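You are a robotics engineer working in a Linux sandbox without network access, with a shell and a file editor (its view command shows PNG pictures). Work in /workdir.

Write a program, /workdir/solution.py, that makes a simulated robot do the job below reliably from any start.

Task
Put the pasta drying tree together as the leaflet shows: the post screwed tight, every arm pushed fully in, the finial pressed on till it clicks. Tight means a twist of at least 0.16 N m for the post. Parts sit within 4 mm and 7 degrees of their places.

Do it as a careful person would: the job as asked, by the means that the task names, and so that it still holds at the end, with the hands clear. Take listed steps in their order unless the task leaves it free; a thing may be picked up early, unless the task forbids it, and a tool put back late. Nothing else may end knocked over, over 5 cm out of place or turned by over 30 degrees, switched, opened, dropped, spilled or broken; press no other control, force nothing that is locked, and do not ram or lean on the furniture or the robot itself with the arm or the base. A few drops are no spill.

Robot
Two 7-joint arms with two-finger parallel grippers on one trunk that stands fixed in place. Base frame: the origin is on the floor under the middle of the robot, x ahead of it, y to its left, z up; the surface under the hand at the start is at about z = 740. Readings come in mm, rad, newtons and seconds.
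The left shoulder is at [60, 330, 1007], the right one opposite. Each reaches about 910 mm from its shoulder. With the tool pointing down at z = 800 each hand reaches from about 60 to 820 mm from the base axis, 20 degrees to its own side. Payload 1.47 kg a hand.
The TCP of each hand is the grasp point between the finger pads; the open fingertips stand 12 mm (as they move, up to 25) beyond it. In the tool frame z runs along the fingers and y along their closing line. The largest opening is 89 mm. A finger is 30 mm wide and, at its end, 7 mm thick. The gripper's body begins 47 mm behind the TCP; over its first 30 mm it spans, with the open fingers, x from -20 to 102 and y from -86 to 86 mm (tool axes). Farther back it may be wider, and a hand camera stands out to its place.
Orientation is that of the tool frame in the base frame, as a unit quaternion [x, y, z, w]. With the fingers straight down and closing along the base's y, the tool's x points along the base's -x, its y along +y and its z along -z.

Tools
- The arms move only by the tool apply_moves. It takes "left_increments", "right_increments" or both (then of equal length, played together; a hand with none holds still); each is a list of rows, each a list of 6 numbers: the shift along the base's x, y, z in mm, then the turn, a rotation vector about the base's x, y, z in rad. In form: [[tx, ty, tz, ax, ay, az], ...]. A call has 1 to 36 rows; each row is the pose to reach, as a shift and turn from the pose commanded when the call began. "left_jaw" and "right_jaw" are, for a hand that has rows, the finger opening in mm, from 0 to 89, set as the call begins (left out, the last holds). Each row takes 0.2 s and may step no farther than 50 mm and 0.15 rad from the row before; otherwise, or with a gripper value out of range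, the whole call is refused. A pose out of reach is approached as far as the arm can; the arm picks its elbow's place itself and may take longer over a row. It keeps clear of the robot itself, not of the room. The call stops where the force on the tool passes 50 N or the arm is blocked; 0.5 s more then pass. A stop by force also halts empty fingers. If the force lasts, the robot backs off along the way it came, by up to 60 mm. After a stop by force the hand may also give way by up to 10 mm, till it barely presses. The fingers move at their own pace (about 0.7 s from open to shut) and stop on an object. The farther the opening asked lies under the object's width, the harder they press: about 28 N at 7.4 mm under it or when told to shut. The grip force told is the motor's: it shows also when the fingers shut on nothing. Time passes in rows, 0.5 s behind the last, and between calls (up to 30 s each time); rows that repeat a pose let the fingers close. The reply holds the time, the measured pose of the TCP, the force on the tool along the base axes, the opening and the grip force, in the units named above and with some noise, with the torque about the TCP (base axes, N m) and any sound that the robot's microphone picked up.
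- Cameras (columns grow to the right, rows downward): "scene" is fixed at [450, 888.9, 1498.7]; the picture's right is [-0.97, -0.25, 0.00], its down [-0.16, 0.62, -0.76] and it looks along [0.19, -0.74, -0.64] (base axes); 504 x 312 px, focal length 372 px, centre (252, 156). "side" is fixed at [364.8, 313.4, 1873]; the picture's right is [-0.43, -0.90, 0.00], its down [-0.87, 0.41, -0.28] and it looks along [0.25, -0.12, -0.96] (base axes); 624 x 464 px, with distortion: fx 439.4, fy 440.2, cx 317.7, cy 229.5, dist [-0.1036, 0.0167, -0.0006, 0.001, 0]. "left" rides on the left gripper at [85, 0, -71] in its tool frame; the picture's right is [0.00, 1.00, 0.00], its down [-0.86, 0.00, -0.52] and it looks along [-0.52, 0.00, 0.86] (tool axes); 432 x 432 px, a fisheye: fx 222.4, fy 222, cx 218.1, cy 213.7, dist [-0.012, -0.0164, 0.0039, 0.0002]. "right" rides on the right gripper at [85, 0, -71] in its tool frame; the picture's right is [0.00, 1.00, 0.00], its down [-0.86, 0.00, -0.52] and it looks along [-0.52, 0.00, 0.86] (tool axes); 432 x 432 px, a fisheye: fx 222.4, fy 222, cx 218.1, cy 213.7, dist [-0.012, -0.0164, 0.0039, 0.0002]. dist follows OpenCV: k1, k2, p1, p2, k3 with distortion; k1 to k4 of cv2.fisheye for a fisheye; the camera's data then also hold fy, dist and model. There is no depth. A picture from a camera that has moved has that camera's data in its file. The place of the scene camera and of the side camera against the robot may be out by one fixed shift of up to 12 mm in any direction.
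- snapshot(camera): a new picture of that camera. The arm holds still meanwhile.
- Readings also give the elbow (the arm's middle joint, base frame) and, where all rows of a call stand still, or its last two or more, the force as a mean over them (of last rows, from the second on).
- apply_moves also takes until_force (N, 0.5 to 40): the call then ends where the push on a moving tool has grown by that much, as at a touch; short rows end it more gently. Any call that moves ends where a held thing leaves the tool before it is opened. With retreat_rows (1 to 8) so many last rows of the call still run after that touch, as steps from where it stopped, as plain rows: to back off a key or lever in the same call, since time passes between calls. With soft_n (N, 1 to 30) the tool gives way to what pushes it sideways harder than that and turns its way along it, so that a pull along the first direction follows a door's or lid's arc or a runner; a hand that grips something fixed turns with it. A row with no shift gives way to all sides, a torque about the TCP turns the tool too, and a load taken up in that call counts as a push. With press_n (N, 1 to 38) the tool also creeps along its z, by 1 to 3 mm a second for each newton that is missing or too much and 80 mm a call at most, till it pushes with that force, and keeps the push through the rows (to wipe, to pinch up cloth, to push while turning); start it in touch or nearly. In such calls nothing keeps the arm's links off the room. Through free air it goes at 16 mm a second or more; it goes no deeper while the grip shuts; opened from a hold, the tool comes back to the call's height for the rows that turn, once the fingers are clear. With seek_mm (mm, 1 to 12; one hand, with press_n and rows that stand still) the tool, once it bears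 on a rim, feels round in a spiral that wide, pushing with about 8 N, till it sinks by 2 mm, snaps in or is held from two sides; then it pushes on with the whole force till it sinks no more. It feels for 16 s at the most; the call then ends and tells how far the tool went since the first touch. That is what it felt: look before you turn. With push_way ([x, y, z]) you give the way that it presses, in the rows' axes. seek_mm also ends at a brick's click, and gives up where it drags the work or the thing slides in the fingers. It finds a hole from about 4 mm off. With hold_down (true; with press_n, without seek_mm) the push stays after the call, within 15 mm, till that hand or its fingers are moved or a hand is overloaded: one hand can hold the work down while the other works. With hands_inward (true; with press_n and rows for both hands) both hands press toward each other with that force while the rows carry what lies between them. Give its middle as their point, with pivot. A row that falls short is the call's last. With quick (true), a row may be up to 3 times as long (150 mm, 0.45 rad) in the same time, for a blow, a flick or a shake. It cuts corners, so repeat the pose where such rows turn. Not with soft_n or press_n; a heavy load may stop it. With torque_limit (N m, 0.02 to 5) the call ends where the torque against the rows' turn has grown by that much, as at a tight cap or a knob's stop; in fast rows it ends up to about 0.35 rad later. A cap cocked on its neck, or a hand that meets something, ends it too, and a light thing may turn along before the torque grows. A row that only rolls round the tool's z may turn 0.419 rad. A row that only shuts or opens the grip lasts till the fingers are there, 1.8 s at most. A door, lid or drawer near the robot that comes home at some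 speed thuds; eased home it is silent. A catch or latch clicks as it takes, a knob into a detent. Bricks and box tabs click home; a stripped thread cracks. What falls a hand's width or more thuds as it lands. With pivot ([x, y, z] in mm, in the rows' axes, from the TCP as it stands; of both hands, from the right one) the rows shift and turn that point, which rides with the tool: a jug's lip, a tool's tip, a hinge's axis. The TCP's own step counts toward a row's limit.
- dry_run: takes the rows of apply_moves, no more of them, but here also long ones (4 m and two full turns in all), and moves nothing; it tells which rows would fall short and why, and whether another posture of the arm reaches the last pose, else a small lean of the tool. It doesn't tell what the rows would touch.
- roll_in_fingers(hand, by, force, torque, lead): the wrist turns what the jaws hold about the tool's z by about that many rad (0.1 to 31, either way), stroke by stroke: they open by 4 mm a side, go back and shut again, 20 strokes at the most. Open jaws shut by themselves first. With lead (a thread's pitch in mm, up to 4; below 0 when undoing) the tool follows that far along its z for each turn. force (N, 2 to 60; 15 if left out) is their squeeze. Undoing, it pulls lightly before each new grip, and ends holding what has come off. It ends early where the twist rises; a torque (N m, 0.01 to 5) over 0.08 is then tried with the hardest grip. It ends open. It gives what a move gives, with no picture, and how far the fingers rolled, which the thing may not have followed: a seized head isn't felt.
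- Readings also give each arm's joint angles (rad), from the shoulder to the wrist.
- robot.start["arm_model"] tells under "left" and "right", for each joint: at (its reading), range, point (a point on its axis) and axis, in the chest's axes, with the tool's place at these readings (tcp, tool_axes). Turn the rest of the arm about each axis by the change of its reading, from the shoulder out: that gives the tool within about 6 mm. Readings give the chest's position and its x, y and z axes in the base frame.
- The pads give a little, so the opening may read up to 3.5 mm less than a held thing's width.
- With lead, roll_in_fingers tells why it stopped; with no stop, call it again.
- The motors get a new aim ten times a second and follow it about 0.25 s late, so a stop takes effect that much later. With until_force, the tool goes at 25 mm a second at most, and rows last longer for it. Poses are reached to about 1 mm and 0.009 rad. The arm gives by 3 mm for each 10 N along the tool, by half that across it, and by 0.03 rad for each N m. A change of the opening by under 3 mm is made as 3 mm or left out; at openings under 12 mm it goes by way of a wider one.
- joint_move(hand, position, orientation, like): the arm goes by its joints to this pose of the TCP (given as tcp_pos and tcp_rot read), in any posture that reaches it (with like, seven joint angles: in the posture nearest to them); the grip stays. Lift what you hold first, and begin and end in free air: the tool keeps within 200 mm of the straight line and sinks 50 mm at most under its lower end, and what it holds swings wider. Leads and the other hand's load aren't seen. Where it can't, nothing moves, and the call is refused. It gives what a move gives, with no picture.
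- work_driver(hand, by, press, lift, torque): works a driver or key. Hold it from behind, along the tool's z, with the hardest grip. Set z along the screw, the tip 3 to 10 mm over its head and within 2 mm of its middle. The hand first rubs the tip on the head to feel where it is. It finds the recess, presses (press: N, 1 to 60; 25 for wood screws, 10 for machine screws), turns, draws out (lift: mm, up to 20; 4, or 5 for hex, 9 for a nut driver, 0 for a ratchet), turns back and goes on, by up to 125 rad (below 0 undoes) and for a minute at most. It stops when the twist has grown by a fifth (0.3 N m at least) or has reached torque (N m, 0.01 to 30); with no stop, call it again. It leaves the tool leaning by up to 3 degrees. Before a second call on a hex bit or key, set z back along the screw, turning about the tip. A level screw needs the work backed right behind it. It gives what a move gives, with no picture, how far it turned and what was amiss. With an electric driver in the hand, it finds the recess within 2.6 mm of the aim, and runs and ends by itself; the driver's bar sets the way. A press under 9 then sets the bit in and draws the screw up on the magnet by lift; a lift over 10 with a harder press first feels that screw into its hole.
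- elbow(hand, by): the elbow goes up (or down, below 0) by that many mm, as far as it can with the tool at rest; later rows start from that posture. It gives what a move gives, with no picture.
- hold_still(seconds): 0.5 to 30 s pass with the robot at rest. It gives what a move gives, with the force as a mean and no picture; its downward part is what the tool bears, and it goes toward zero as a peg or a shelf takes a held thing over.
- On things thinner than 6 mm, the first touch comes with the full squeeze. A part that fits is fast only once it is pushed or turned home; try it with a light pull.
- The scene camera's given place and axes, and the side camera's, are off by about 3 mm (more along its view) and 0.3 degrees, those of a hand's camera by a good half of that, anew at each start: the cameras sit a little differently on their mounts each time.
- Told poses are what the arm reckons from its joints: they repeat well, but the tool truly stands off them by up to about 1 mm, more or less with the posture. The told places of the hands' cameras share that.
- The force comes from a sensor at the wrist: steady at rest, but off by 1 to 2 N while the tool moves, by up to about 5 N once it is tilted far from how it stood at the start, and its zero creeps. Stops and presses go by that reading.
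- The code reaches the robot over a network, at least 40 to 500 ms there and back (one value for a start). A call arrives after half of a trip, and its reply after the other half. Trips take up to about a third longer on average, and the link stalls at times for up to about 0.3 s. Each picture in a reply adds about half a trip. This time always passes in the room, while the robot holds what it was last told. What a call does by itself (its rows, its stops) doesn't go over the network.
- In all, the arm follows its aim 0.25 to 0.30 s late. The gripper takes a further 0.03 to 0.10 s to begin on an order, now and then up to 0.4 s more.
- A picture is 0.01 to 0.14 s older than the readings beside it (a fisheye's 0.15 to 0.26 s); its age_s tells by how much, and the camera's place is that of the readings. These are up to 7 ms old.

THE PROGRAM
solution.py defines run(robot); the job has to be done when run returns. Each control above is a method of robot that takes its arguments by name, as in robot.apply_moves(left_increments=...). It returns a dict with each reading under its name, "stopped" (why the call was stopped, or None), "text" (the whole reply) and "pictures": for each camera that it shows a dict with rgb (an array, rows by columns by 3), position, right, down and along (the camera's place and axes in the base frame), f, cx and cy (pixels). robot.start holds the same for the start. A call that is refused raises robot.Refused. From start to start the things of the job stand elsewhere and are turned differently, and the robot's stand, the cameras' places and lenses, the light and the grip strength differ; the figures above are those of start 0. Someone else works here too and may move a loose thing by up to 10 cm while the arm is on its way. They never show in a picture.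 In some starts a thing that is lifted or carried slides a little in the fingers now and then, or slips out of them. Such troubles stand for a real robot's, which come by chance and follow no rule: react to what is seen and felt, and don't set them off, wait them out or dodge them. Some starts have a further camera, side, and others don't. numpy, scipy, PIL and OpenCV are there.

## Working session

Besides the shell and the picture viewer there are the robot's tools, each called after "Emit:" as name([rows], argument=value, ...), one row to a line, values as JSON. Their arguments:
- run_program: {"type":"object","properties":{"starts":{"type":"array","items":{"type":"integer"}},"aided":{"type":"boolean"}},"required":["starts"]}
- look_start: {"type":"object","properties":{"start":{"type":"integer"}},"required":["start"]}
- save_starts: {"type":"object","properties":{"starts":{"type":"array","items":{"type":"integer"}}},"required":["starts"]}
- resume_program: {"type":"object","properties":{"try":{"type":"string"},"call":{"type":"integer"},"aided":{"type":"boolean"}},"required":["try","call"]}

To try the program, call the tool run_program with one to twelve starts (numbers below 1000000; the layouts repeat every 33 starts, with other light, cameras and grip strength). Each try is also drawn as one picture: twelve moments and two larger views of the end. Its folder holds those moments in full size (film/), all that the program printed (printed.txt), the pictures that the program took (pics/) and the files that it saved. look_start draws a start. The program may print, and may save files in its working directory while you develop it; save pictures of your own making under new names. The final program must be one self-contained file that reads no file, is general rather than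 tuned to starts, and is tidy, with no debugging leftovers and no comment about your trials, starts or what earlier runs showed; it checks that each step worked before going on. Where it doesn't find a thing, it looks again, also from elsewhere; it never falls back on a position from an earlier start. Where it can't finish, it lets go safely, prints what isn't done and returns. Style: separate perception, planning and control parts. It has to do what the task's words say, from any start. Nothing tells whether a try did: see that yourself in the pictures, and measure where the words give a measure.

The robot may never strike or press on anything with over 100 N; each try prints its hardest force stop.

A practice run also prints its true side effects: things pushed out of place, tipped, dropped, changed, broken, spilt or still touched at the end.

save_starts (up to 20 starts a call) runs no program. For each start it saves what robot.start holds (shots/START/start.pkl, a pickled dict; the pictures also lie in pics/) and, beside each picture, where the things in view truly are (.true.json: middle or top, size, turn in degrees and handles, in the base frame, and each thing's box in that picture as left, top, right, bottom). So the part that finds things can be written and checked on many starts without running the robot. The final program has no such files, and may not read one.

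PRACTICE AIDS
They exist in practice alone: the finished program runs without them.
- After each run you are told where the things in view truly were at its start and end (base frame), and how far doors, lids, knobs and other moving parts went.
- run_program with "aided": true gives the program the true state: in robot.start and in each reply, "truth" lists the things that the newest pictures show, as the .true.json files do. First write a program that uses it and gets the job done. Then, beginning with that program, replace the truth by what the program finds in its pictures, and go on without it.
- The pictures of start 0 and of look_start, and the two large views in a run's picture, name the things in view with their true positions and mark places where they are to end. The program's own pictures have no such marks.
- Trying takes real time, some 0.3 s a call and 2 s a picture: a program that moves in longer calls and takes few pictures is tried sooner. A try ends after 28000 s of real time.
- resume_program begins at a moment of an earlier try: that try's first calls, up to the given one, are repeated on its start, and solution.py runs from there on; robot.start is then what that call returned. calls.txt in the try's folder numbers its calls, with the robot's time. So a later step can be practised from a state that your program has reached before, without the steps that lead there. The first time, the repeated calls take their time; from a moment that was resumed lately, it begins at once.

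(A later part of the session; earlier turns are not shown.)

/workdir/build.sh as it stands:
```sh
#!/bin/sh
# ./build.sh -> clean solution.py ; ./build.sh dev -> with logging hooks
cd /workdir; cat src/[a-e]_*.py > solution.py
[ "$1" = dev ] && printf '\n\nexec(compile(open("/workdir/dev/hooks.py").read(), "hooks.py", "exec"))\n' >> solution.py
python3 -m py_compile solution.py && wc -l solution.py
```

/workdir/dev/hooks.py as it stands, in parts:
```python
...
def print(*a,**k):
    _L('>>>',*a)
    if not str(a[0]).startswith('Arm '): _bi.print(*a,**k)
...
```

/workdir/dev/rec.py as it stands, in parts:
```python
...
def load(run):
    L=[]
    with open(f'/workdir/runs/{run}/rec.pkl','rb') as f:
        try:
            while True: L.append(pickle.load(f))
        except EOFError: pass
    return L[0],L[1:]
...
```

```bash
cd /workdir; sed -n 331,710p src/e_task.py
```

```text
            for hand in self.hands:
                self.put_down(hand)
            if blockers:
                track = np.linspace(world.base.pose.foot, site, 8)
                self.shift(blockers, [at_height(spot, BASE.radius + 50) for spot in track])
                continue
            grasp = self.planner.grasp(world.base, "shift", self.hands, drag=drag)
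            if grasp is None:
                raise Setback("the base is out of reach")
            hand = grasp.hand
            self.close_on(grasp, drag)
            start = hand.position
            try:
                hand.move(hand.aim[0], hand.aim[1] + site - world.base.pose.foot, pace=0.3)
            finally:
                moved = hand.position - start
                hand.way_out = [(rotation, position + moved) for rotation, position in hand.way_out[:1]]
                world.place_tree(world.base.pose.foot + moved)
            hand.withdraw()
            self.eyes.follow(self.eyes.hand_view(hand), world.base)
        raise Setback("the base does not come to a good place")

    def stand_post(self):
        world = self.world
        self.place_base()
        hand, path = self.stack(world.post, BASE_TOP + THREAD_LENGTH, STUD_LENGTH - THREAD_LENGTH)
        self.leave(hand, Pose(world.on_axis(BASE_TOP + THREAD_LENGTH), UP), "fitted", path)
        self.to_turn = WHOLE_THREAD

    def screw_post(self):
        """Run the post down its thread, then tighten it while the other hand holds the base down."""
        world = self.world
        hand, path = self.way_over_tree(SHOULDER + 10)
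        goal = self.come_over_tree(hand, path)
        try:
            if hand.feel(goal, 5):
                raise Setback("the fingers touched something on their way to the post")
            self.run_down(hand)
            world.place_tree(hand.position)
            self.tighten(hand)
        finally:
            hand.way_out = [(hand.aim[0], at_height(hand.position, path.positions[STAGE, 2]))]
        hand.withdraw()
        hand.way_out = [hand.aim]
        proud = self.touch_top(hand, world.on_axis(SHOULDER + TENON_LENGTH + fingertip(0)))
        hand.withdraw()
        if proud is None or proud > THREAD_LENGTH / 2:
            self.to_turn = WHOLE_THREAD
            raise Setback("the post is not down on the base")
        self.tight = True

    def grip_post(self, hand):
        try:
            hand.grip(2 * POST.radius, "post")
        except Setback:
            if hand.opening < 15:
                self.world.post.lose()
            raise

    def run_down(self, hand):
        """Turn the post in long strokes. The base is free and turns along once the post is down."""
        while self.to_turn > 0:
            hand.roll(hand.roll_room(1))
            self.grip_post(hand)
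            hand.shift(-UP)
            stroke = hand.roll_room(-1)
            if hand.roll(-stroke):
                raise Setback("the post does not turn")
            self.to_turn -= stroke
            hand.release()

    def tighten(self, hand):
        helper = hand.other
        away = heading_of(hand.position - helper.arm.shoulder)
        hand.roll(np.clip((away + 0.3 - heading_of(hand.rotation[:, 0])) % (2 * np.pi), 0.9, hand.roll_room(1)))
        hand.busy = True
        path = self.planner.way_to_brace(helper)
        helper.set_jaw(0)
        self.go_to(helper, path, "the rim of the base")
        helper.advance(path.rotation, path.positions[HOVER])
        if not helper.feel(path.positions[GOAL] - 8 * UP, 3, (0, 10)):
            raise Setback("the base is not felt under the fingers")
        helper.press(-UP, 15, hold_down=True)
        for _ in range(9):
            start = hand.rotation
            twist = self.twist_post(hand)
            if twist >= TIGHT:
                print(f"The post is tight, at {twist:.2f} N m.")
                helper.withdraw()
                return
            hand.roll(turn_vector(start @ hand.rotation.T)[2])
        self.to_turn = WHOLE_THREAD
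        raise Setback("the post does not get tight")

    def twist_post(self, hand):
        """Turn the post until it resists, then on in small steps; returns the twist that it bears."""
        slack, twist = hand.torque[2], 0.0
        self.grip_post(hand)
        for _ in range(14 if hand.roll(-0.8, step=0.04, torque_limit=TIGHT) else 0):
            hand.roll(-0.012)
            twist = hand.torque[2] - slack
            if twist >= TIGHTENING:
                break
        hand.release()
        return twist

    # ---- the head and the arms ----------------------------------------------

    def fit_head(self):
        world = self.world
        hand, path = self.stack(world.head, SHOULDER, TENON_LENGTH)
        if abs(hand.held_pose.foot[2] - SHOULDER) > 3:
            hand.press(-UP, 12)
            self.eyes.measure_held(hand, self.eyes.hand_view(hand))
        if hand.held_pose.foot[2] - SHOULDER > 4:
            raise Setback("the head does not go all the way down")
        self.leave(hand, Pose(world.on_axis(SHOULDER), UP), "fitted", path)

    def fit_arm(self):
        """Fit an arm to the lowest empty hole, and look whether it is fully in."""
        world = self.world
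        self.require(world.base)
        holes = sorted(set(range(len(world.arms))) - {arm.hole for arm in world.fitted_arms()})
        hand = self.fetch_arm(holes)
        arm, path = hand.part, self.face_hole(hand, hand.in_hand, holes[0])
        try:
            home = self.insert_arm(hand, holes[0])
        except Slip as slip:
            if length((slip.place - world.base.pose.foot)[:2]) < HEAD.radius - 5:
                self.note_in_hole(arm, holes[0])
            raise
        self.note_in_hole(arm, holes[0])
        self.leave(hand, arm.pose, "fitted", path)
        protrusion = self.eyes.protrusion([self.eyes.hand_view(hand)], arm)
        if protrusion is None:
            self.miss(arm)
        if home and protrusion < 2.5:
            self.proud.remove(arm)
        print(f"Arm {arm.hole + 1} is in its hole.")

    def note_in_hole(self, arm, hole):
        """An arm is in a hole, and counts as standing out until it is seen not to."""
        arm.state, arm.hole = "fitted", hole
        self.world.turn_head(self.world.hole_heading)
        self.proud.append(arm)

    def miss(self, arm):
        self.proud = [other for other in self.proud if other is not arm]
        arm.lose()
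        raise Setback("an arm has not stayed in its hole")

    def fetch_arm(self, holes):
        """Get an arm into a hand and settle which hand holds the head; returns the hand with the arm."""
        world, planner = self.world, self.planner
        for _ in range(4):
            for hand in self.hands:
                if hand.part:
                    self.station = planner.station(hand, hand.in_hand, holes)
                    if self.station:
                        return hand
                    self.put_down(hand)
            arms = [arm for arm in world.parts("loose") if arm.shape is DOWEL]
            if not arms:
                raise Setback("no further arm can be found")
            if station := self.station:
                hand = station.holder.other
                own = [arm for arm in arms if arm.middle[1] * np.sign(hand.arm.shoulder[1]) > 0]
                if grasp := self.best_arm(own, hand, lambda *held: planner.way_to_hole(*held, holes[0], station)):
                    self.take(grasp)
                    return hand
                self.leave_station()
            grasps = [grasp for hand in self.hands if (grasp := self.best_arm(arms, hand))]
            for grasp in sorted(grasps, key=lambda grasp: grasp.cost):
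                if planner.station(grasp.hand, tip_first(DOWEL, grasp.hold.in_hand()), holes):
                    self.take(grasp)
                    break
            else:
                self.shift(arms, self.tree_disc())
        raise Setback("no arm can be brought to the head")

    def best_arm(self, arms, hand, onward=None):
        grasps = [self.planner.grasp(arm, "fit", [hand], onward) for arm in arms]
        return min(filter(None, grasps), key=lambda grasp: grasp.cost, default=None)

    def leave_station(self):
        self.station = None
        for hand in self.hands:
            hand.withdraw()

    def face_hole(self, hand, in_hand, hole):
        """Bring the hand before the head, and have the other turn a hole toward it; returns the way in."""
        world, station, holder = self.world, self.station, hand.other
        path = self.planner.way_to_hole(hand, in_hand, hole, station)
        self.go_to(hand, path, "the head")
        if not holder.busy:
            hand.busy = True
            self.come_over_tree(holder, station.holder_path)
            if holder.feel(world.on_axis(holder_height(world)), 4):
                raise Setback("the fingers touched something on their way to the head")
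            holder.busy = True
        if world.hole_heading is None:
            self.find_holes(hand)
        self.turn_head(wrap(station.heading - world.hole_heading - HOLE_ANGLES[hole]))
        return path

    def find_holes(self, hand):
        """Look at the bare head from the side, turning it if its holes do not show well."""
        heading = self.station.heading
        hand.advance(hand.aim[0], hand.aim[1] - 110 * level(heading) + 25 * UP)
        for _ in range(4):
            view = self.eyes.hand_view(hand)
            self.eyes.measure_head(view, [2 * level(heading + np.pi / 2)])
            if self.eyes.measure_holes(view):
                return hand.withdraw()
            self.turn_head(1.2)
        raise Setback("the holes in the head cannot be made out")

    def turn_head(self, angle):
        """Turn the head on its tenon. The holder ends as it began, and presses the tree onto the table."""
        world, holder = self.world, self.station.holder
        holder.release()
        self.eyes.measure_head(self.eyes.hand_view(holder), [2 * X, 2 * Y])
        holder.move(self.station.holder_path.rotation, world.on_axis(holder_height(world)))
        top = holder.way_out[0][1][2]
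        try:
            run_up = np.sign(angle) * min(abs(angle), holder.roll_room(-np.sign(angle)))
            holder.roll(-run_up)
            holder.grip(2 * HEAD.radius, "head")
            start = holder.rotation
            holder.roll(angle, step=0.2)
            if world.hole_heading is not None:
                world.turn_head(world.hole_heading + heading_of(holder.rotation[:, 0]) - heading_of(start[:, 0]))
            if abs(angle - run_up) > 0.05:
                holder.release()
                holder.roll(run_up - angle)
                holder.grip(2 * HEAD.radius, "head")
        finally:
            holder.way_out = [(holder.aim[0], at_height(holder.position, top))]
        holder.shift(-2.5 * UP)

    def insert_arm(self, hand, hole):
        """Push the held arm into a hole; tells whether it went to the bottom.

        If it meets the rim it has slid in the fingers: it is measured anew, then tried higher and lower.
        """
        world, eyes = self.world, self.eyes

        def stand_off(gap):
            seat = world.arm_pose(hole)
            return tool_pose(hand.in_hand, seat.shifted((HOLE_DEPTH + gap) * seat.axis), hand.aim[0][:, 1])

        hand.advance(*stand_off(45))
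        for attempt, pitch in enumerate((0, 0, -0.024, 0.024, -0.048, 0.048, -0.072)):
            if attempt < 2:
                hand.move(*stand_off(12), pace=0.4)
                view = eyes.hand_view(hand)
                eyes.measure_head(view, [2 * np.cross(UP, world.arm_pose(hole).axis)])
                eyes.measure_held(hand, view, touched=attempt > 0)
                rise, measured = attempt * eyes.measure_hole(view, hole), hand.in_hand
            hand.in_hand = measured.turned(pitch * Y, ARM_GRIP)
            seat = world.arm_pose(hole).shifted(rise * UP)
            short = self.push_in(hand, seat, HOLE_DEPTH, 5)
            if 3 < short < HOLE_DEPTH - 6:
                hand.press(-seat.axis, 7)
                short = hand.short_of(seat)
            if short < 10:
                return -6.5 < short < 3
            if short > HOLE_DEPTH - 6 and attempt == 0:
                hand.in_hand = hand.in_hand.shifted((HOLE_DEPTH - short) * hand.in_hand.axis)
            hand.way_out[1:] = [stand_off(12)]
        raise Setback("the arm does not go into its hole")

    def push_arm(self):
        """Push home an arm that stands out, with shut fingers on its end."""
        world, arm = self.world, self.proud[0]
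        self.require(world.base)
        if not (self.station and self.planner.way_to_hole(self.station.holder.other, PUSHING, arm.hole, self.station)):
            self.leave_station()
            stations = [self.planner.station(hand, PUSHING, [arm.hole]) for hand in self.hands]
            self.station = min(filter(None, stations), key=lambda station: station.cost, default=None)
        if self.station is None:
            raise Setback("the arm that stands out cannot be reached")
        hand = self.station.holder.other
        hand.set_jaw(0)
        path = self.face_hole(hand, PUSHING, arm.hole)
        if self.eyes.protrusion([self.eyes.hand_view(hand)], arm) is None:
            self.miss(arm)
        rotation, position = tool_pose(PUSHING, world.arm_pose(arm.hole), path.rotation[:, 1])
        outward, position = level(heading_of(arm.pose.axis)), position - ARM_DROOP * DOWEL.length * UP
        hand.advance(rotation, position + 30 * outward)
        touched = hand.feel(position - 6 * outward, 5, (0, 14))
        if touched and (hand.position - position) @ outward > 2:
            hand.press(-outward, 7)
        short = (hand.position - position) @ outward
        hand.withdraw()
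        if not touched or short > 3:
            raise Setback("the arm does not go fully in")
        self.proud.remove(arm)

    def look_over(self):
        """See from above that every arm is still fully in."""
        world, eyes = self.world, self.eyes
        self.require(world.base)
        self.leave_station()
        for hand in self.hands:
            self.put_down(hand)
            hand.set_jaw(0)
        over = world.on_axis(HEAD_TOP + 200)
        views = self.look_from(over + 35 * Y, over - 35 * Y) or self.look_from(over - 80 * X)
        if not views:
            raise Setback("no hand gets over the tree to look at it")
        eyes.follow(views[0], world.base)
        eyes.measure_arms(views)
        for arm in world.fitted_arms():
            protrusion = eyes.protrusion(views, arm)
            if protrusion is None:
                self.miss(arm)
            if protrusion > 1.8:
                self.proud.append(arm)
        self.checked = True

    # ---- the finial ---------------------------------------------------------

    def fit_finial(self):
        self.leave_station()
        for hand in self.hands:
            hand.clicked = False
        hand, path = self.bring_over(self.world.finial, HEAD_TOP, PEG_LENGTH)
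        self.find_peg(hand)
        self.press_till_click(hand, (10, 14, 18))
        self.leave(hand, Pose(self.world.on_axis(HEAD_TOP), UP), "fitted", path)

    def find_peg(self, hand):
        """Set the finial on its peg, which is measured with the finial held beside it."""
        world = self.world
        for spacing in (0.4, 0.5, 0.7):
            beside = world.on_axis(HEAD_TOP + PEG_LENGTH + 20) - 45 * level(heading_of(hand.rotation[:, 0]))
            self.eyes.measure_head(self.hover(hand, beside), [3 * X, 3 * Y], above=140)
            if self.find_pin(hand, HEAD_TOP, PEG_LENGTH, spacing, 20):
                return
        raise Setback("the finial does not go onto its peg")

    def press_till_click(self, hand, forces):
        for force in forces:
            if not hand.clicked:
                hand.press(-UP, force)
        if hand.clicked:
            print("The finial has clicked.")
            self.clicked, self.checked = True, False

    def press_finial(self):
        """Press on the ball with shut fingers, harder than the grip could."""
        finial = self.world.finial
        hand, path = self.way_over_tree(HEAD_TOP + FINIAL.length + fingertip(0), (0.0, 0.15, 0.3))
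        proud = self.touch_top(hand, self.come_over_tree(hand, path))
        if proud is None:
            finial.lose()
        elif proud > PEG_LENGTH - 2:
            finial.state, finial.pose = "loose", finial.pose.shifted(proud * UP)
        if finial.state != "fitted":
            raise Setback("the finial is not on its peg")
        self.press_till_click(hand, (18, 25, 32, 38))
        hand.withdraw()
        if not self.clicked:
            raise Setback("the finial does not click")


def run(robot):
    job = Job(robot)
    try:
        job.work()
    finally:
        job.finish()
```

```bash
cd /workdir; mv dev/stress.json dev/stress_pin.json; ./build.sh; cd dev; export OMP_NUM_THREADS=1; (timeout 550 python3 mock.py 0 3 7 12 2>&1 | tail -12 > /tmp/m1.txt &  timeout 550 python3 mock.py 2 5 22 drop=11 2>&1 | tail -20 > /tmp/m2.txt; wait); cat /tmp/m1.txt; echo; cat /tmp/m2.txt
```

```text
2482 solution.py
0 OK sim 596s calls 345 pics 58 cpu 40s grips 12 {} []
3 OK sim 595s calls 355 pics 60 cpu 45s grips 12 {} []
7 OK sim 558s calls 328 pics 55 cpu 40s grips 11 {} []
12 OK sim 565s calls 330 pics 53 cpu 33s grips 11 {} []

2 OK sim 614s calls 352 pics 61 cpu 61s grips 13 {'held finial hits finial': (307, None)} ['Setback: the finial slipped out of the fingers.']
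5 OK sim 612s calls 358 pics 61 cpu 58s grips 13 {'held finial hits finial': (309, None), 'rim finial': (345, np.float64(0.8))} ['Setback: the finial slipped out of the fingers.']
22 OK sim 613s calls 357 pics 61 cpu 54s grips 13 {'held finial hits finial': (304, None)} ['Setback: the finial slipped out of the fingers.']
```

Emit:
run_program(starts=[56,57,58,59,60])

```text
start 56: the program ran to its end; ended at 954 s after 578 calls; force stops 0; side effects: none; picture: runs/028_start56/film.png
truly, at the start (base frame, mm): round tree base middle [515.0, -39.0, 759.0], turned 88.0 degrees; drilled head middle [838.0, -200.0, 826.0], turned 131.0 degrees; dowel arm middle [477.0, 304.0, 760.0], turned -104.0 degrees; dowel arm middle [569.0, -405.0, 760.0], turned -69.0 degrees; dowel arm middle [520.0, 294.0, 760.0], turned -104.0 degrees; dowel arm middle [610.0, -389.0, 760.0], turned -69.0 degrees; dowel arm middle [562.0, 283.0, 760.0], turned -104.0 degrees; dowel arm middle [651.0, -374.0, 760.0], turned -69.0 degrees; dowel arm middle [605.0, 272.0, 760.0], turned -104.0 degrees; dowel arm middle [692.0, -358.0, 760.0], turned -69.0 degrees; post middle [726.0, -51.0, 761.0], turned -3.0 degrees; ball finial middle [465.0, -271.0, 758.0], turned 110.0 degrees; dowel rest middle [541.0, 288.0, 750.0], turned -104.0 degrees; dowel rest middle [631.0, -382.0, 750.0], turned -69.0 degrees
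truly, at the end (base frame, mm): round tree base middle [515.0, -38.0, 759.0], turned 68.0 degrees; drilled head middle [516.0, -39.0, 962.0], turned -23.0 degrees; dowel arm middle [581.0, -67.0, 974.0], turned 156.0 degrees; dowel arm middle [489.0, 29.0, 989.0], turned 112.0 degrees; dowel arm middle [542.0, -106.0, 926.0], turned 112.0 degrees; dowel arm middle [487.0, -104.0, 1006.0], turned -114.0 degrees; dowel arm middle [546.0, 28.0, 941.0], turned -115.0 degrees; dowel arm middle [448.0, -10.0, 909.0], turned -22.0 degrees; dowel arm middle [448.0, -64.0, 958.0], turned 21.0 degrees; dowel arm middle [581.0, -11.0, 1022.0], turned 23.0 degrees; post middle [515.0, -38.0, 833.0], turned -72.0 degrees; ball finial middle [516.0, -39.0, 1056.0], turned 140.0 degrees; dowel rest middle [542.0, 288.0, 750.0], turned -104.0 degrees
The post is tight, at 0.51 N m.
Arm 1 is in its hole.
Setback: the arm does not go fully in.
Arm 2 is in its hole.
Arm 3 is in its hole.
Arm 4 is in its hole.
Arm 5 is in its hole.
Arm 6 is in its hole.
Setback: the arm does not go fully in.
Arm 7 is in its hole.
Arm 8 is in its hole.
Setback: the left hand did not get hold of the head.
Setback: the arm does not go fully in.
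The finial has clicked.
The tree is put together.

start 57: the program ran to its end; ended at 713 s after 431 calls; force stops 0; side effects: none; picture: runs/028_start57/film.png
truly, at the start (base frame, mm): round tree base middle [500.0, 71.0, 759.0], turned -94.0 degrees; drilled head middle [718.0, -5.0, 826.0], turned -67.0 degrees; dowel arm middle [452.0, 389.0, 760.0], turned -91.0 degrees; dowel arm middle [575.0, -181.0, 760.0], turned -83.0 degrees; dowel arm middle [495.0, 388.0, 760.0], turned -91.0 degrees; dowel arm middle [618.0, -175.0, 760.0], turned -83.0 degrees; dowel arm middle [539.0, 387.0, 760.0], turned -91.0 degrees; dowel arm middle [662.0, -170.0, 760.0], turned -83.0 degrees; dowel arm middle [583.0, 386.0, 760.0], turned -91.0 degrees; dowel arm middle [705.0, -164.0, 760.0], turned -83.0 degrees; post middle [428.0, 247.0, 761.0], turned 21.0 degrees; ball finial middle [455.0, -169.0, 758.0], turned -79.0 degrees; dowel rest middle [517.0, 388.0, 750.0], turned -91.0 degrees; dowel rest middle [640.0, -173.0, 750.0], turned -83.0 degrees; leaflet middle [745.0, 331.0, 873.0], turned -85.0 degrees
truly, at the end (base frame, mm): round tree base middle [500.0, 72.0, 759.0], turned 154.0 degrees; drilled head middle [500.0, 72.0, 962.0], turned 89.0 degrees; dowel arm middle [450.0, 122.0, 1022.0], turned -45.0 degrees; dowel arm middle [429.0, 73.0, 942.0], turned 179.0 degrees; dowel arm middle [499.0, -1.0, 909.0], turned 89.0 degrees; dowel arm middle [550.0, 21.0, 958.0], turned -45.0 degrees; dowel arm middle [551.0, 122.0, 926.0], turned -136.0 degrees; dowel arm middle [500.0, 143.0, 974.0], turned 90.0 degrees; dowel arm middle [572.0, 70.0, 1006.0], turned 179.0 degrees; dowel arm middle [449.0, 22.0, 990.0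], turned -136.0 degrees; post middle [500.0, 72.0, 833.0], turned 159.0 degrees; ball finial middle [500.0, 72.0, 1056.0], turned -64.0 degrees; dowel rest middle [514.0, 388.0, 750.0], turned -91.0 degrees
The post is tight, at 0.47 N m.
Arm 1 is in its hole.
Arm 2 is in its hole.
Setback: the arm slipped out of the fingers.
Arm 3 is in its hole.
Arm 4 is in its hole.
Arm 5 is in its hole.
Arm 6 is in its hole.
Arm 7 is in its hole.
Arm 8 is in its hole.
The finial has clicked.
The tree is put together.

start 58: the program ran to its end; ended at 1013 s after 640 calls; force stops 0; side effects: none; picture: runs/028_start58/film.png
truly, at the start (base frame, mm): round tree base middle [717.0, -46.0, 759.0], turned 176.0 degrees; drilled head middle [784.0, -333.0, 826.0], turned 136.0 degrees; dowel arm middle [633.0, 239.0, 760.0], turned -88.0 degrees; dowel arm middle [577.0, -382.0, 760.0], turned -96.0 degrees; dowel arm middle [677.0, 241.0, 760.0], turned -88.0 degrees; dowel arm middle [621.0, -386.0, 760.0], turned -96.0 degrees; dowel arm middle [721.0, 243.0, 760.0], turned -88.0 degrees; dowel arm middle [665.0, -390.0, 760.0], turned -96.0 degrees; dowel arm middle [765.0, 245.0, 760.0], turned -88.0 degrees; dowel arm middle [709.0, -395.0, 760.0], turned -96.0 degrees; post middle [535.0, 44.0, 761.0], turned 135.0 degrees; ball finial middle [559.0, -199.0, 758.0], turned 19.0 degrees
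truly, at the end (base frame, mm): round tree base middle [543.0, 1.0, 759.0], turned -147.0 degrees; drilled head middle [543.0, 1.0, 962.0], turned 80.0 degrees; dowel arm middle [613.0, -13.0, 1006.0], turned 168.0 degrees; dowel arm middle [603.0, 43.0, 925.0], turned 35.0 degrees; dowel arm middle [484.0, -38.0, 990.0], turned 34.0 degrees; dowel arm middle [531.0, -69.0, 910.0], turned -101.0 degrees; dowel arm middle [556.0, 73.0, 973.0], turned -100.0 degrees; dowel arm middle [474.0, 15.0, 942.0], turned 169.0 degrees; dowel arm middle [497.0, 62.0, 1021.0], turned -53.0 degrees; dowel arm middle [585.0, -59.0, 957.0], turned -56.0 degrees; post middle [543.0, 1.0, 833.0], turned 110.0 degrees; ball finial middle [543.0, 1.0, 1056.0], turned 62.0 degrees
The post is tight, at 0.52 N m.
Arm 1 is in its hole.
Arm 2 is in its hole.
Arm 3 is in its hole.
Arm 4 is in its hole.
Arm 5 is in its hole.
Arm 6 is in its hole.
Arm 7 is in its hole.
Arm 8 is in its hole.
Setback: the arm does not go fully in.
Setback: the arm does not go fully in.
Setback: the arm does not go fully in.
Setback: the arm does not go fully in.
Setback: the arm does not go fully in.
Setback: the arm does not go fully in.
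Setback: the arm does not go fully in.
Setback: the arm does not go fully in.
Setback: the arm does not go fully in.
The finial has clicked.
The tree is put together.

start 59: the program ran to its end; ended at 367 s after 231 calls; force stops 0; side effects: none; picture: runs/028_start59/film.png
truly, at the start (base frame, mm): round tree base middle [610.0, 49.0, 759.0], turned 9.0 degrees; drilled head middle [485.0, -138.0, 826.0], turned -10.0 degrees; dowel arm middle [498.0, 255.0, 760.0], turned -74.0 degrees; dowel arm middle [695.0, -164.0, 760.0], turned -118.0 degrees; dowel arm middle [540.0, 267.0, 760.0], turned -74.0 degrees; dowel arm middle [734.0, -185.0, 760.0], turned -118.0 degrees; dowel arm middle [582.0, 279.0, 760.0], turned -74.0 degrees; dowel arm middle [773.0, -205.0, 760.0], turned -118.0 degrees; dowel arm middle [625.0, 291.0, 760.0], turned -74.0 degrees; dowel arm middle [812.0, -226.0, 760.0], turned -118.0 degrees; post middle [714.0, 390.0, 761.0], turned 88.0 degrees; ball finial middle [442.0, -205.0, 758.0], turned 104.0 degrees; dowel rest middle [561.0, 273.0, 750.0], turned -74.0 degrees
truly, at the end (base frame, mm): round tree base middle [541.0, 0.0, 759.0], turned 5.0 degrees; drilled head middle [486.0, -140.0, 826.0], turned -9.0 degrees; dowel arm middle [498.0, 255.0, 760.0], turned -74.0 degrees; dowel arm middle [695.0, -164.0, 760.0], turned -118.0 degrees; dowel arm middle [540.0, 267.0, 760.0], turned -74.0 degrees; dowel arm middle [734.0, -185.0, 760.0], turned -118.0 degrees; dowel arm middle [582.0, 279.0, 760.0], turned -74.0 degrees; dowel arm middle [773.0, -205.0, 760.0], turned -118.0 degrees; dowel arm middle [625.0, 291.0, 760.0], turned -74.0 degrees; dowel arm middle [812.0, -226.0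, 760.0], turned -118.0 degrees; post middle [119.0, -172.0, 67.0], turned -55.0 degrees; ball finial middle [442.0, -205.0, 758.0], turned 104.0 degrees; dowel rest middle [561.0, 273.0, 750.0], turned -74.0 degrees
Setback: the post slipped out of the fingers.
Setback: the post slipped out of the fingers.
Setback: the right hand did not get hold of the post.
Setback: the post cannot be found.
Setback: the post cannot be found.
Setback: the post cannot be found.
Setback: the post cannot be found.
Setback: the post cannot be found.
Setback: the post cannot be found.
Setback: the post cannot be found.
Not done: the post is not on the base; the post is not screwed tight; the head is not on the post; only 0 of 8 arms are in; the arms have not been looked over; the finial is not on the head; the finial has not clicked.

start 60: the program ran to its end; ended at 700 s after 391 calls; force stops 0; side effects: none; picture: runs/028_start60/film.png
truly, at the start (base frame, mm): round tree base middle [611.0, 9.0, 759.0], turned 63.0 degrees; drilled head middle [584.0, -163.0, 826.0], turned -1.0 degrees; dowel arm middle [541.0, 307.0, 760.0], turned -84.0 degrees; dowel arm middle [624.0, -328.0, 760.0], turned -86.0 degrees; dowel arm middle [585.0, 311.0, 760.0], turned -84.0 degrees; dowel arm middle [668.0, -325.0, 760.0], turned -86.0 degrees; dowel arm middle [629.0, 315.0, 760.0], turned -84.0 degrees; dowel arm middle [712.0, -322.0, 760.0], turned -86.0 degrees; dowel arm middle [673.0, 320.0, 760.0], turned -84.0 degrees; dowel arm middle [756.0, -319.0, 760.0], turned -86.0 degrees; post middle [780.0, 291.0, 761.0], turned -115.0 degrees; ball finial middle [759.0, -163.0, 758.0], turned 20.0 degrees; dowel rest middle [690.0, -323.0, 750.0], turned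 -86.0 degrees; dowel rest middle [607.0, 313.0, 750.0], turned -84.0 degrees
truly, at the end (base frame, mm): round tree base middle [542.0, -1.0, 759.0], turned 96.0 degrees; drilled head middle [543.0, 0.0, 962.0], turned 40.0 degrees; dowel arm middle [549.0, 71.0, 1022.0], turned -95.0 degrees; dowel arm middle [614.0, -7.0, 926.0], turned -6.0 degrees; dowel arm middle [589.0, -55.0, 1006.0], turned 130.0 degrees; dowel arm middle [487.0, -46.0, 909.0], turned -141.0 degrees; dowel arm middle [471.0, 7.0, 990.0], turned -6.0 degrees; dowel arm middle [499.0, 57.0, 942.0], turned 128.0 degrees; dowel arm middle [598.0, 45.0, 974.0], turned 40.0 degrees; dowel arm middle [537.0, -72.0, 958.0], turned -95.0 degrees; post middle [542.0, -1.0, 833.0], turned 72.0 degrees; ball finial middle [543.0, 0.0, 1056.0], turned 35.0 degrees
The post is tight, at 0.46 N m.
Arm 1 is in its hole.
Arm 2 is in its hole.
Arm 3 is in its hole.
Arm 4 is in its hole.
Arm 5 is in its hole.
Arm 6 is in its hole.
Arm 7 is in its hole.
Arm 8 is in its hole.
The finial has clicked.
The tree is put together.
```

View /workdir/runs/028_start59/film.png

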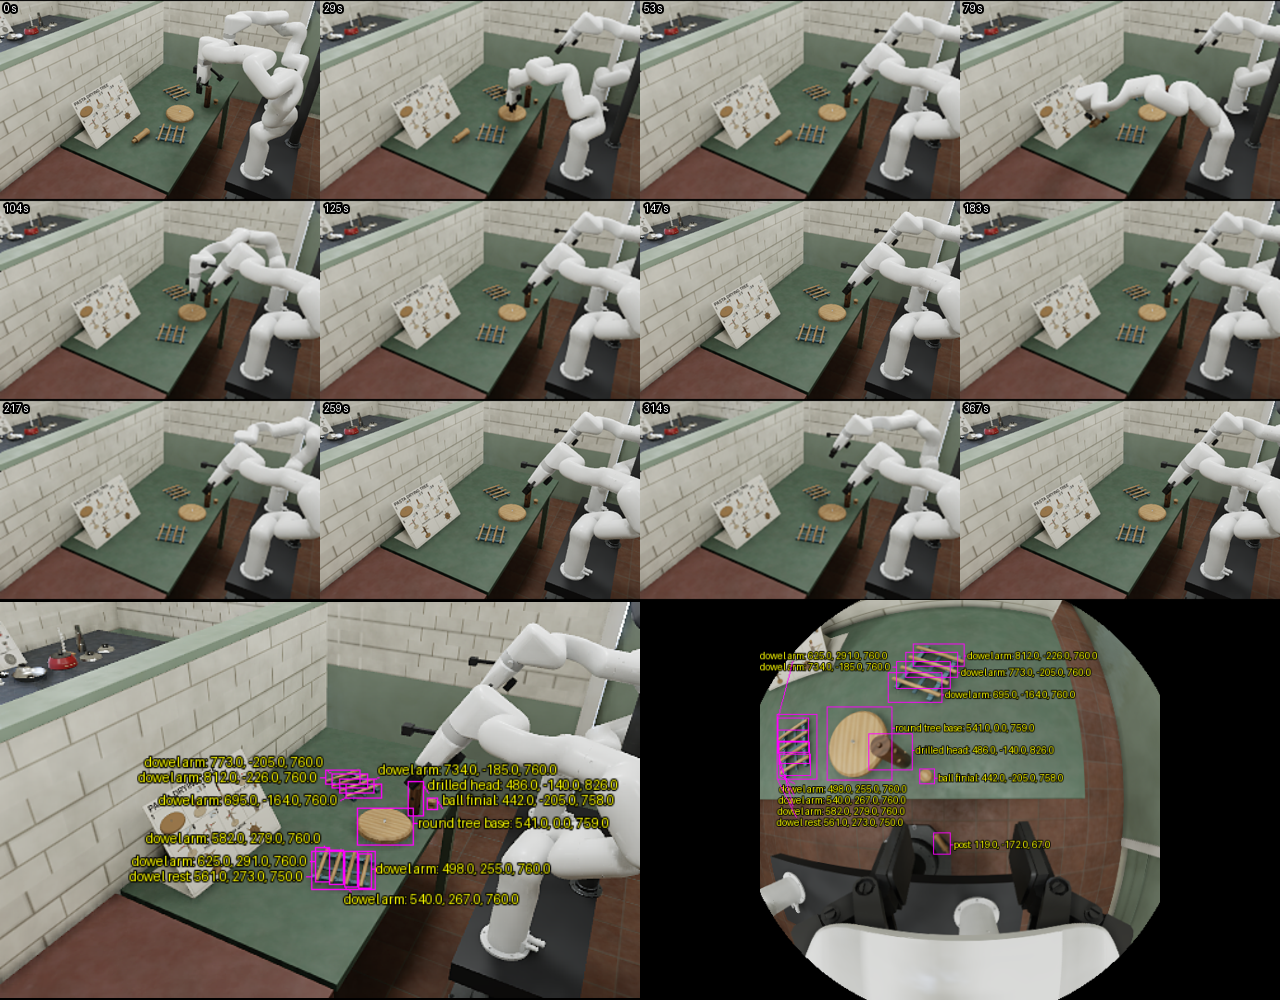

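```bash
cd /workdir/runs/028_start59; ls; ls pics | head -50 | tr '\n' ' '; sed -n 1,110p calls.txt | cut -c1-200
```

```text
calls.txt
film
film.png
pics
printed.txt
solution.py
000_left.json 000_left.png 000_right.json 000_right.png 000_scene.json 000_scene.png 000_side.json 000_side.png 004_left.json 004_left.png 005_right.json 005_right.png 009_left.json 009_left.png 011_left.json 011_left.png 020_left.json 020_left.png 024_left.json 024_left.png 026_left.json 026_left.png 037_left.json 037_left.png 038_right.json 038_right.png 040_left.json 040_left.png 044_left.json 044_left.png 049_left.json 049_left.png 051_left.json 051_left.png 065_left.json 065_left.png 066_right.json 066_right.png 070_right.json 070_right.png 081_left.json 081_left.png 082_right.json 082_right.png 083_scene.json 083_scene.png 084_side.json 084_side.png 086_left.json 086_left.png 1 4.2 s joint_move
2 8.0 s joint_move
3 8.2 s snapshot
4 8.6 s snapshot
5 13.4 s joint_move
6 14.7 s apply_moves
7 14.8 s snapshot
8 16.9 s apply_moves
9 17.1 s snapshot
10 18.3 s apply_moves
11 22.0 s apply_moves
12 23.3 s apply_moves
13 26.8 s apply_moves
14 28.7 s apply_moves
15 31.0 s apply_moves
16 31.2 s snapshot
17 35.4 s joint_move
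18 36.7 s apply_moves
19 36.8 s snapshot
20 39.3 s apply_moves
21 39.5 s snapshot
22 40.8 s apply_moves
23 44.5 s apply_moves
24 45.8 s apply_moves
25 46.9 s apply_moves
26 48.2 s apply_moves
27 49.5 s apply_moves
28 53.2 s joint_move
29 53.3 s snapshot
30 53.6 s snapshot
31 57.0 s joint_move
32 57.1 s snapshot
33 58.7 s joint_move
34 59.8 s joint_move
35 60.0 s snapshot
36 63.6 s joint_move
37 65.7 s joint_move
38 66.7 s apply_moves
39 66.9 s snapshot
40 69.2 s apply_moves
41 69.4 s snapshot
42 70.7 s apply_moves
43 74.4 s apply_moves
44 75.6 s apply_moves
45 76.7 s apply_moves
46 79.2 s apply_moves
47 82.2 s joint_move
48 85.2 s joint_move
49 86.5 s apply_moves
50 89.3 s joint_move
51 89.4 s snapshot
52 89.7 s snapshot
53 92.7 s joint_move
54 94.0 s apply_moves
55 94.1 s snapshot
56 95.4 s apply_moves
57 98.9 s apply_moves
58 101.4 s apply_moves
59 102.9 s apply_moves
60 104.4 s apply_moves
61 105.9 s apply_moves
62 110.0 s joint_move
63 110.1 s snapshot
64 110.3 s snapshot
65 111.1 s snapshot
66 111.6 s snapshot
67 114.0 s joint_move
68 114.1 s snapshot
69 116.2 s joint_move
70 118.0 s joint_move
71 118.2 s snapshot
72 120.3 s joint_move
73 122.5 s joint_move
74 122.6 s snapshot
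75 125.1 s joint_move
76 128.0 s joint_move
77 128.1 s snapshot
78 131.4 s joint_move
79 133.2 s joint_move
80 133.3 s snapshot
81 136.6 s joint_move
82 136.7 s snapshot
83 139.8 s joint_move
84 142.6 s joint_move
85 142.7 s snapshot
86 145.9 s joint_move
87 146.1 s snapshot
88 146.3 s snapshot
89 147.2 s snapshot
90 147.6 s snapshot
91 149.9 s joint_move
92 150.1 s snapshot
93 152.1 s joint_move
94 154.1 s joint_move
95 154.2 s snapshot
96 156.5 s joint_move
97 159.3 s joint_move
98 159.5 s snapshot
99 162.6 s joint_move
100 165.5 s joint_move
101 165.6 s snapshot
102 168.9 s joint_move
103 170.7 s joint_move
104 170.8 s snapshot
105 174.2 s joint_move
106 174.3 s snapshot
107 177.3 s joint_move
108 180.1 s joint_move
109 180.3 s snapshot
110 183.5 s joint_move
```

```bash
cd /workdir; cat mont.py | head -30; python3 - <<'E'
from PIL import Image, ImageDraw
import json
d='runs/028_start59/pics/'
names=['024_left','026_left','037_left','038_right','049_left','051_left','065_left','066_right','070_right','081_left','082_right','040_left']
W=432
im=Image.new('RGB',(4*W,3*W))
for i,n in enumerate(names):
    p=Image.open(d+n+'.png').convert('RGB'); ImageDraw.Draw(p).text((4,4),n,fill=(255,255,0)); im.paste(p,((i%4)*W,(i//4)*W))
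    j=json.load(open(d+n+'.json')); print(n,[round(v) for v in j['position']],[round(v,2) for v in j['along']])
im.save('v/m.png')
E
```

```text
import sys
from PIL import Image, ImageDraw
out=sys.argv[1]; sc=float(sys.argv[2]); nc=int(sys.argv[3]); fs=sys.argv[4:]
ims=[Image.open(f).convert('RGB') for f in fs]
w=int(max(i.width for i in ims)*sc); h=int(max(i.height for i in ims)*sc)
M=Image.new('RGB',(w*nc,h*((len(ims)+nc-1)//nc)))
for k,(i,f) in enumerate(zip(ims,fs)):
    i=i.resize((int(i.width*sc),int(i.height*sc)),Image.BICUBIC); ImageDraw.Draw(i).text((3,3),f.split('/')[-1],fill=(255,255,0))
    M.paste(i,((k%nc)*w,(k//nc)*h))
M.save(out)
024_left [676, 411, 1057] [0.14, -0.04, -0.99]
026_left [686, 369, 928] [0.14, -0.04, -0.99]
037_left [391, 290, 1249] [-0.0, -0.0, -1.0]
038_right [390, -290, 1249] [-0.0, -0.0, -1.0]
049_left [652, 414, 1057] [0.13, -0.04, -0.99]
051_left [662, 375, 933] [0.13, -0.04, -0.99]
065_left [390, 290, 1250] [0.0, 0.0, -1.0]
066_right [390, -290, 1249] [-0.0, -0.0, -1.0]
070_right [624, 21, 1020] [-0.5, -0.13, -0.86]
081_left [390, 290, 1250] [0.0, 0.0, -1.0]
082_right [390, -290, 1249] [-0.0, -0.0, -1.0]
040_left [638, 410, 929] [-0.0, -0.0, -1.0]
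```

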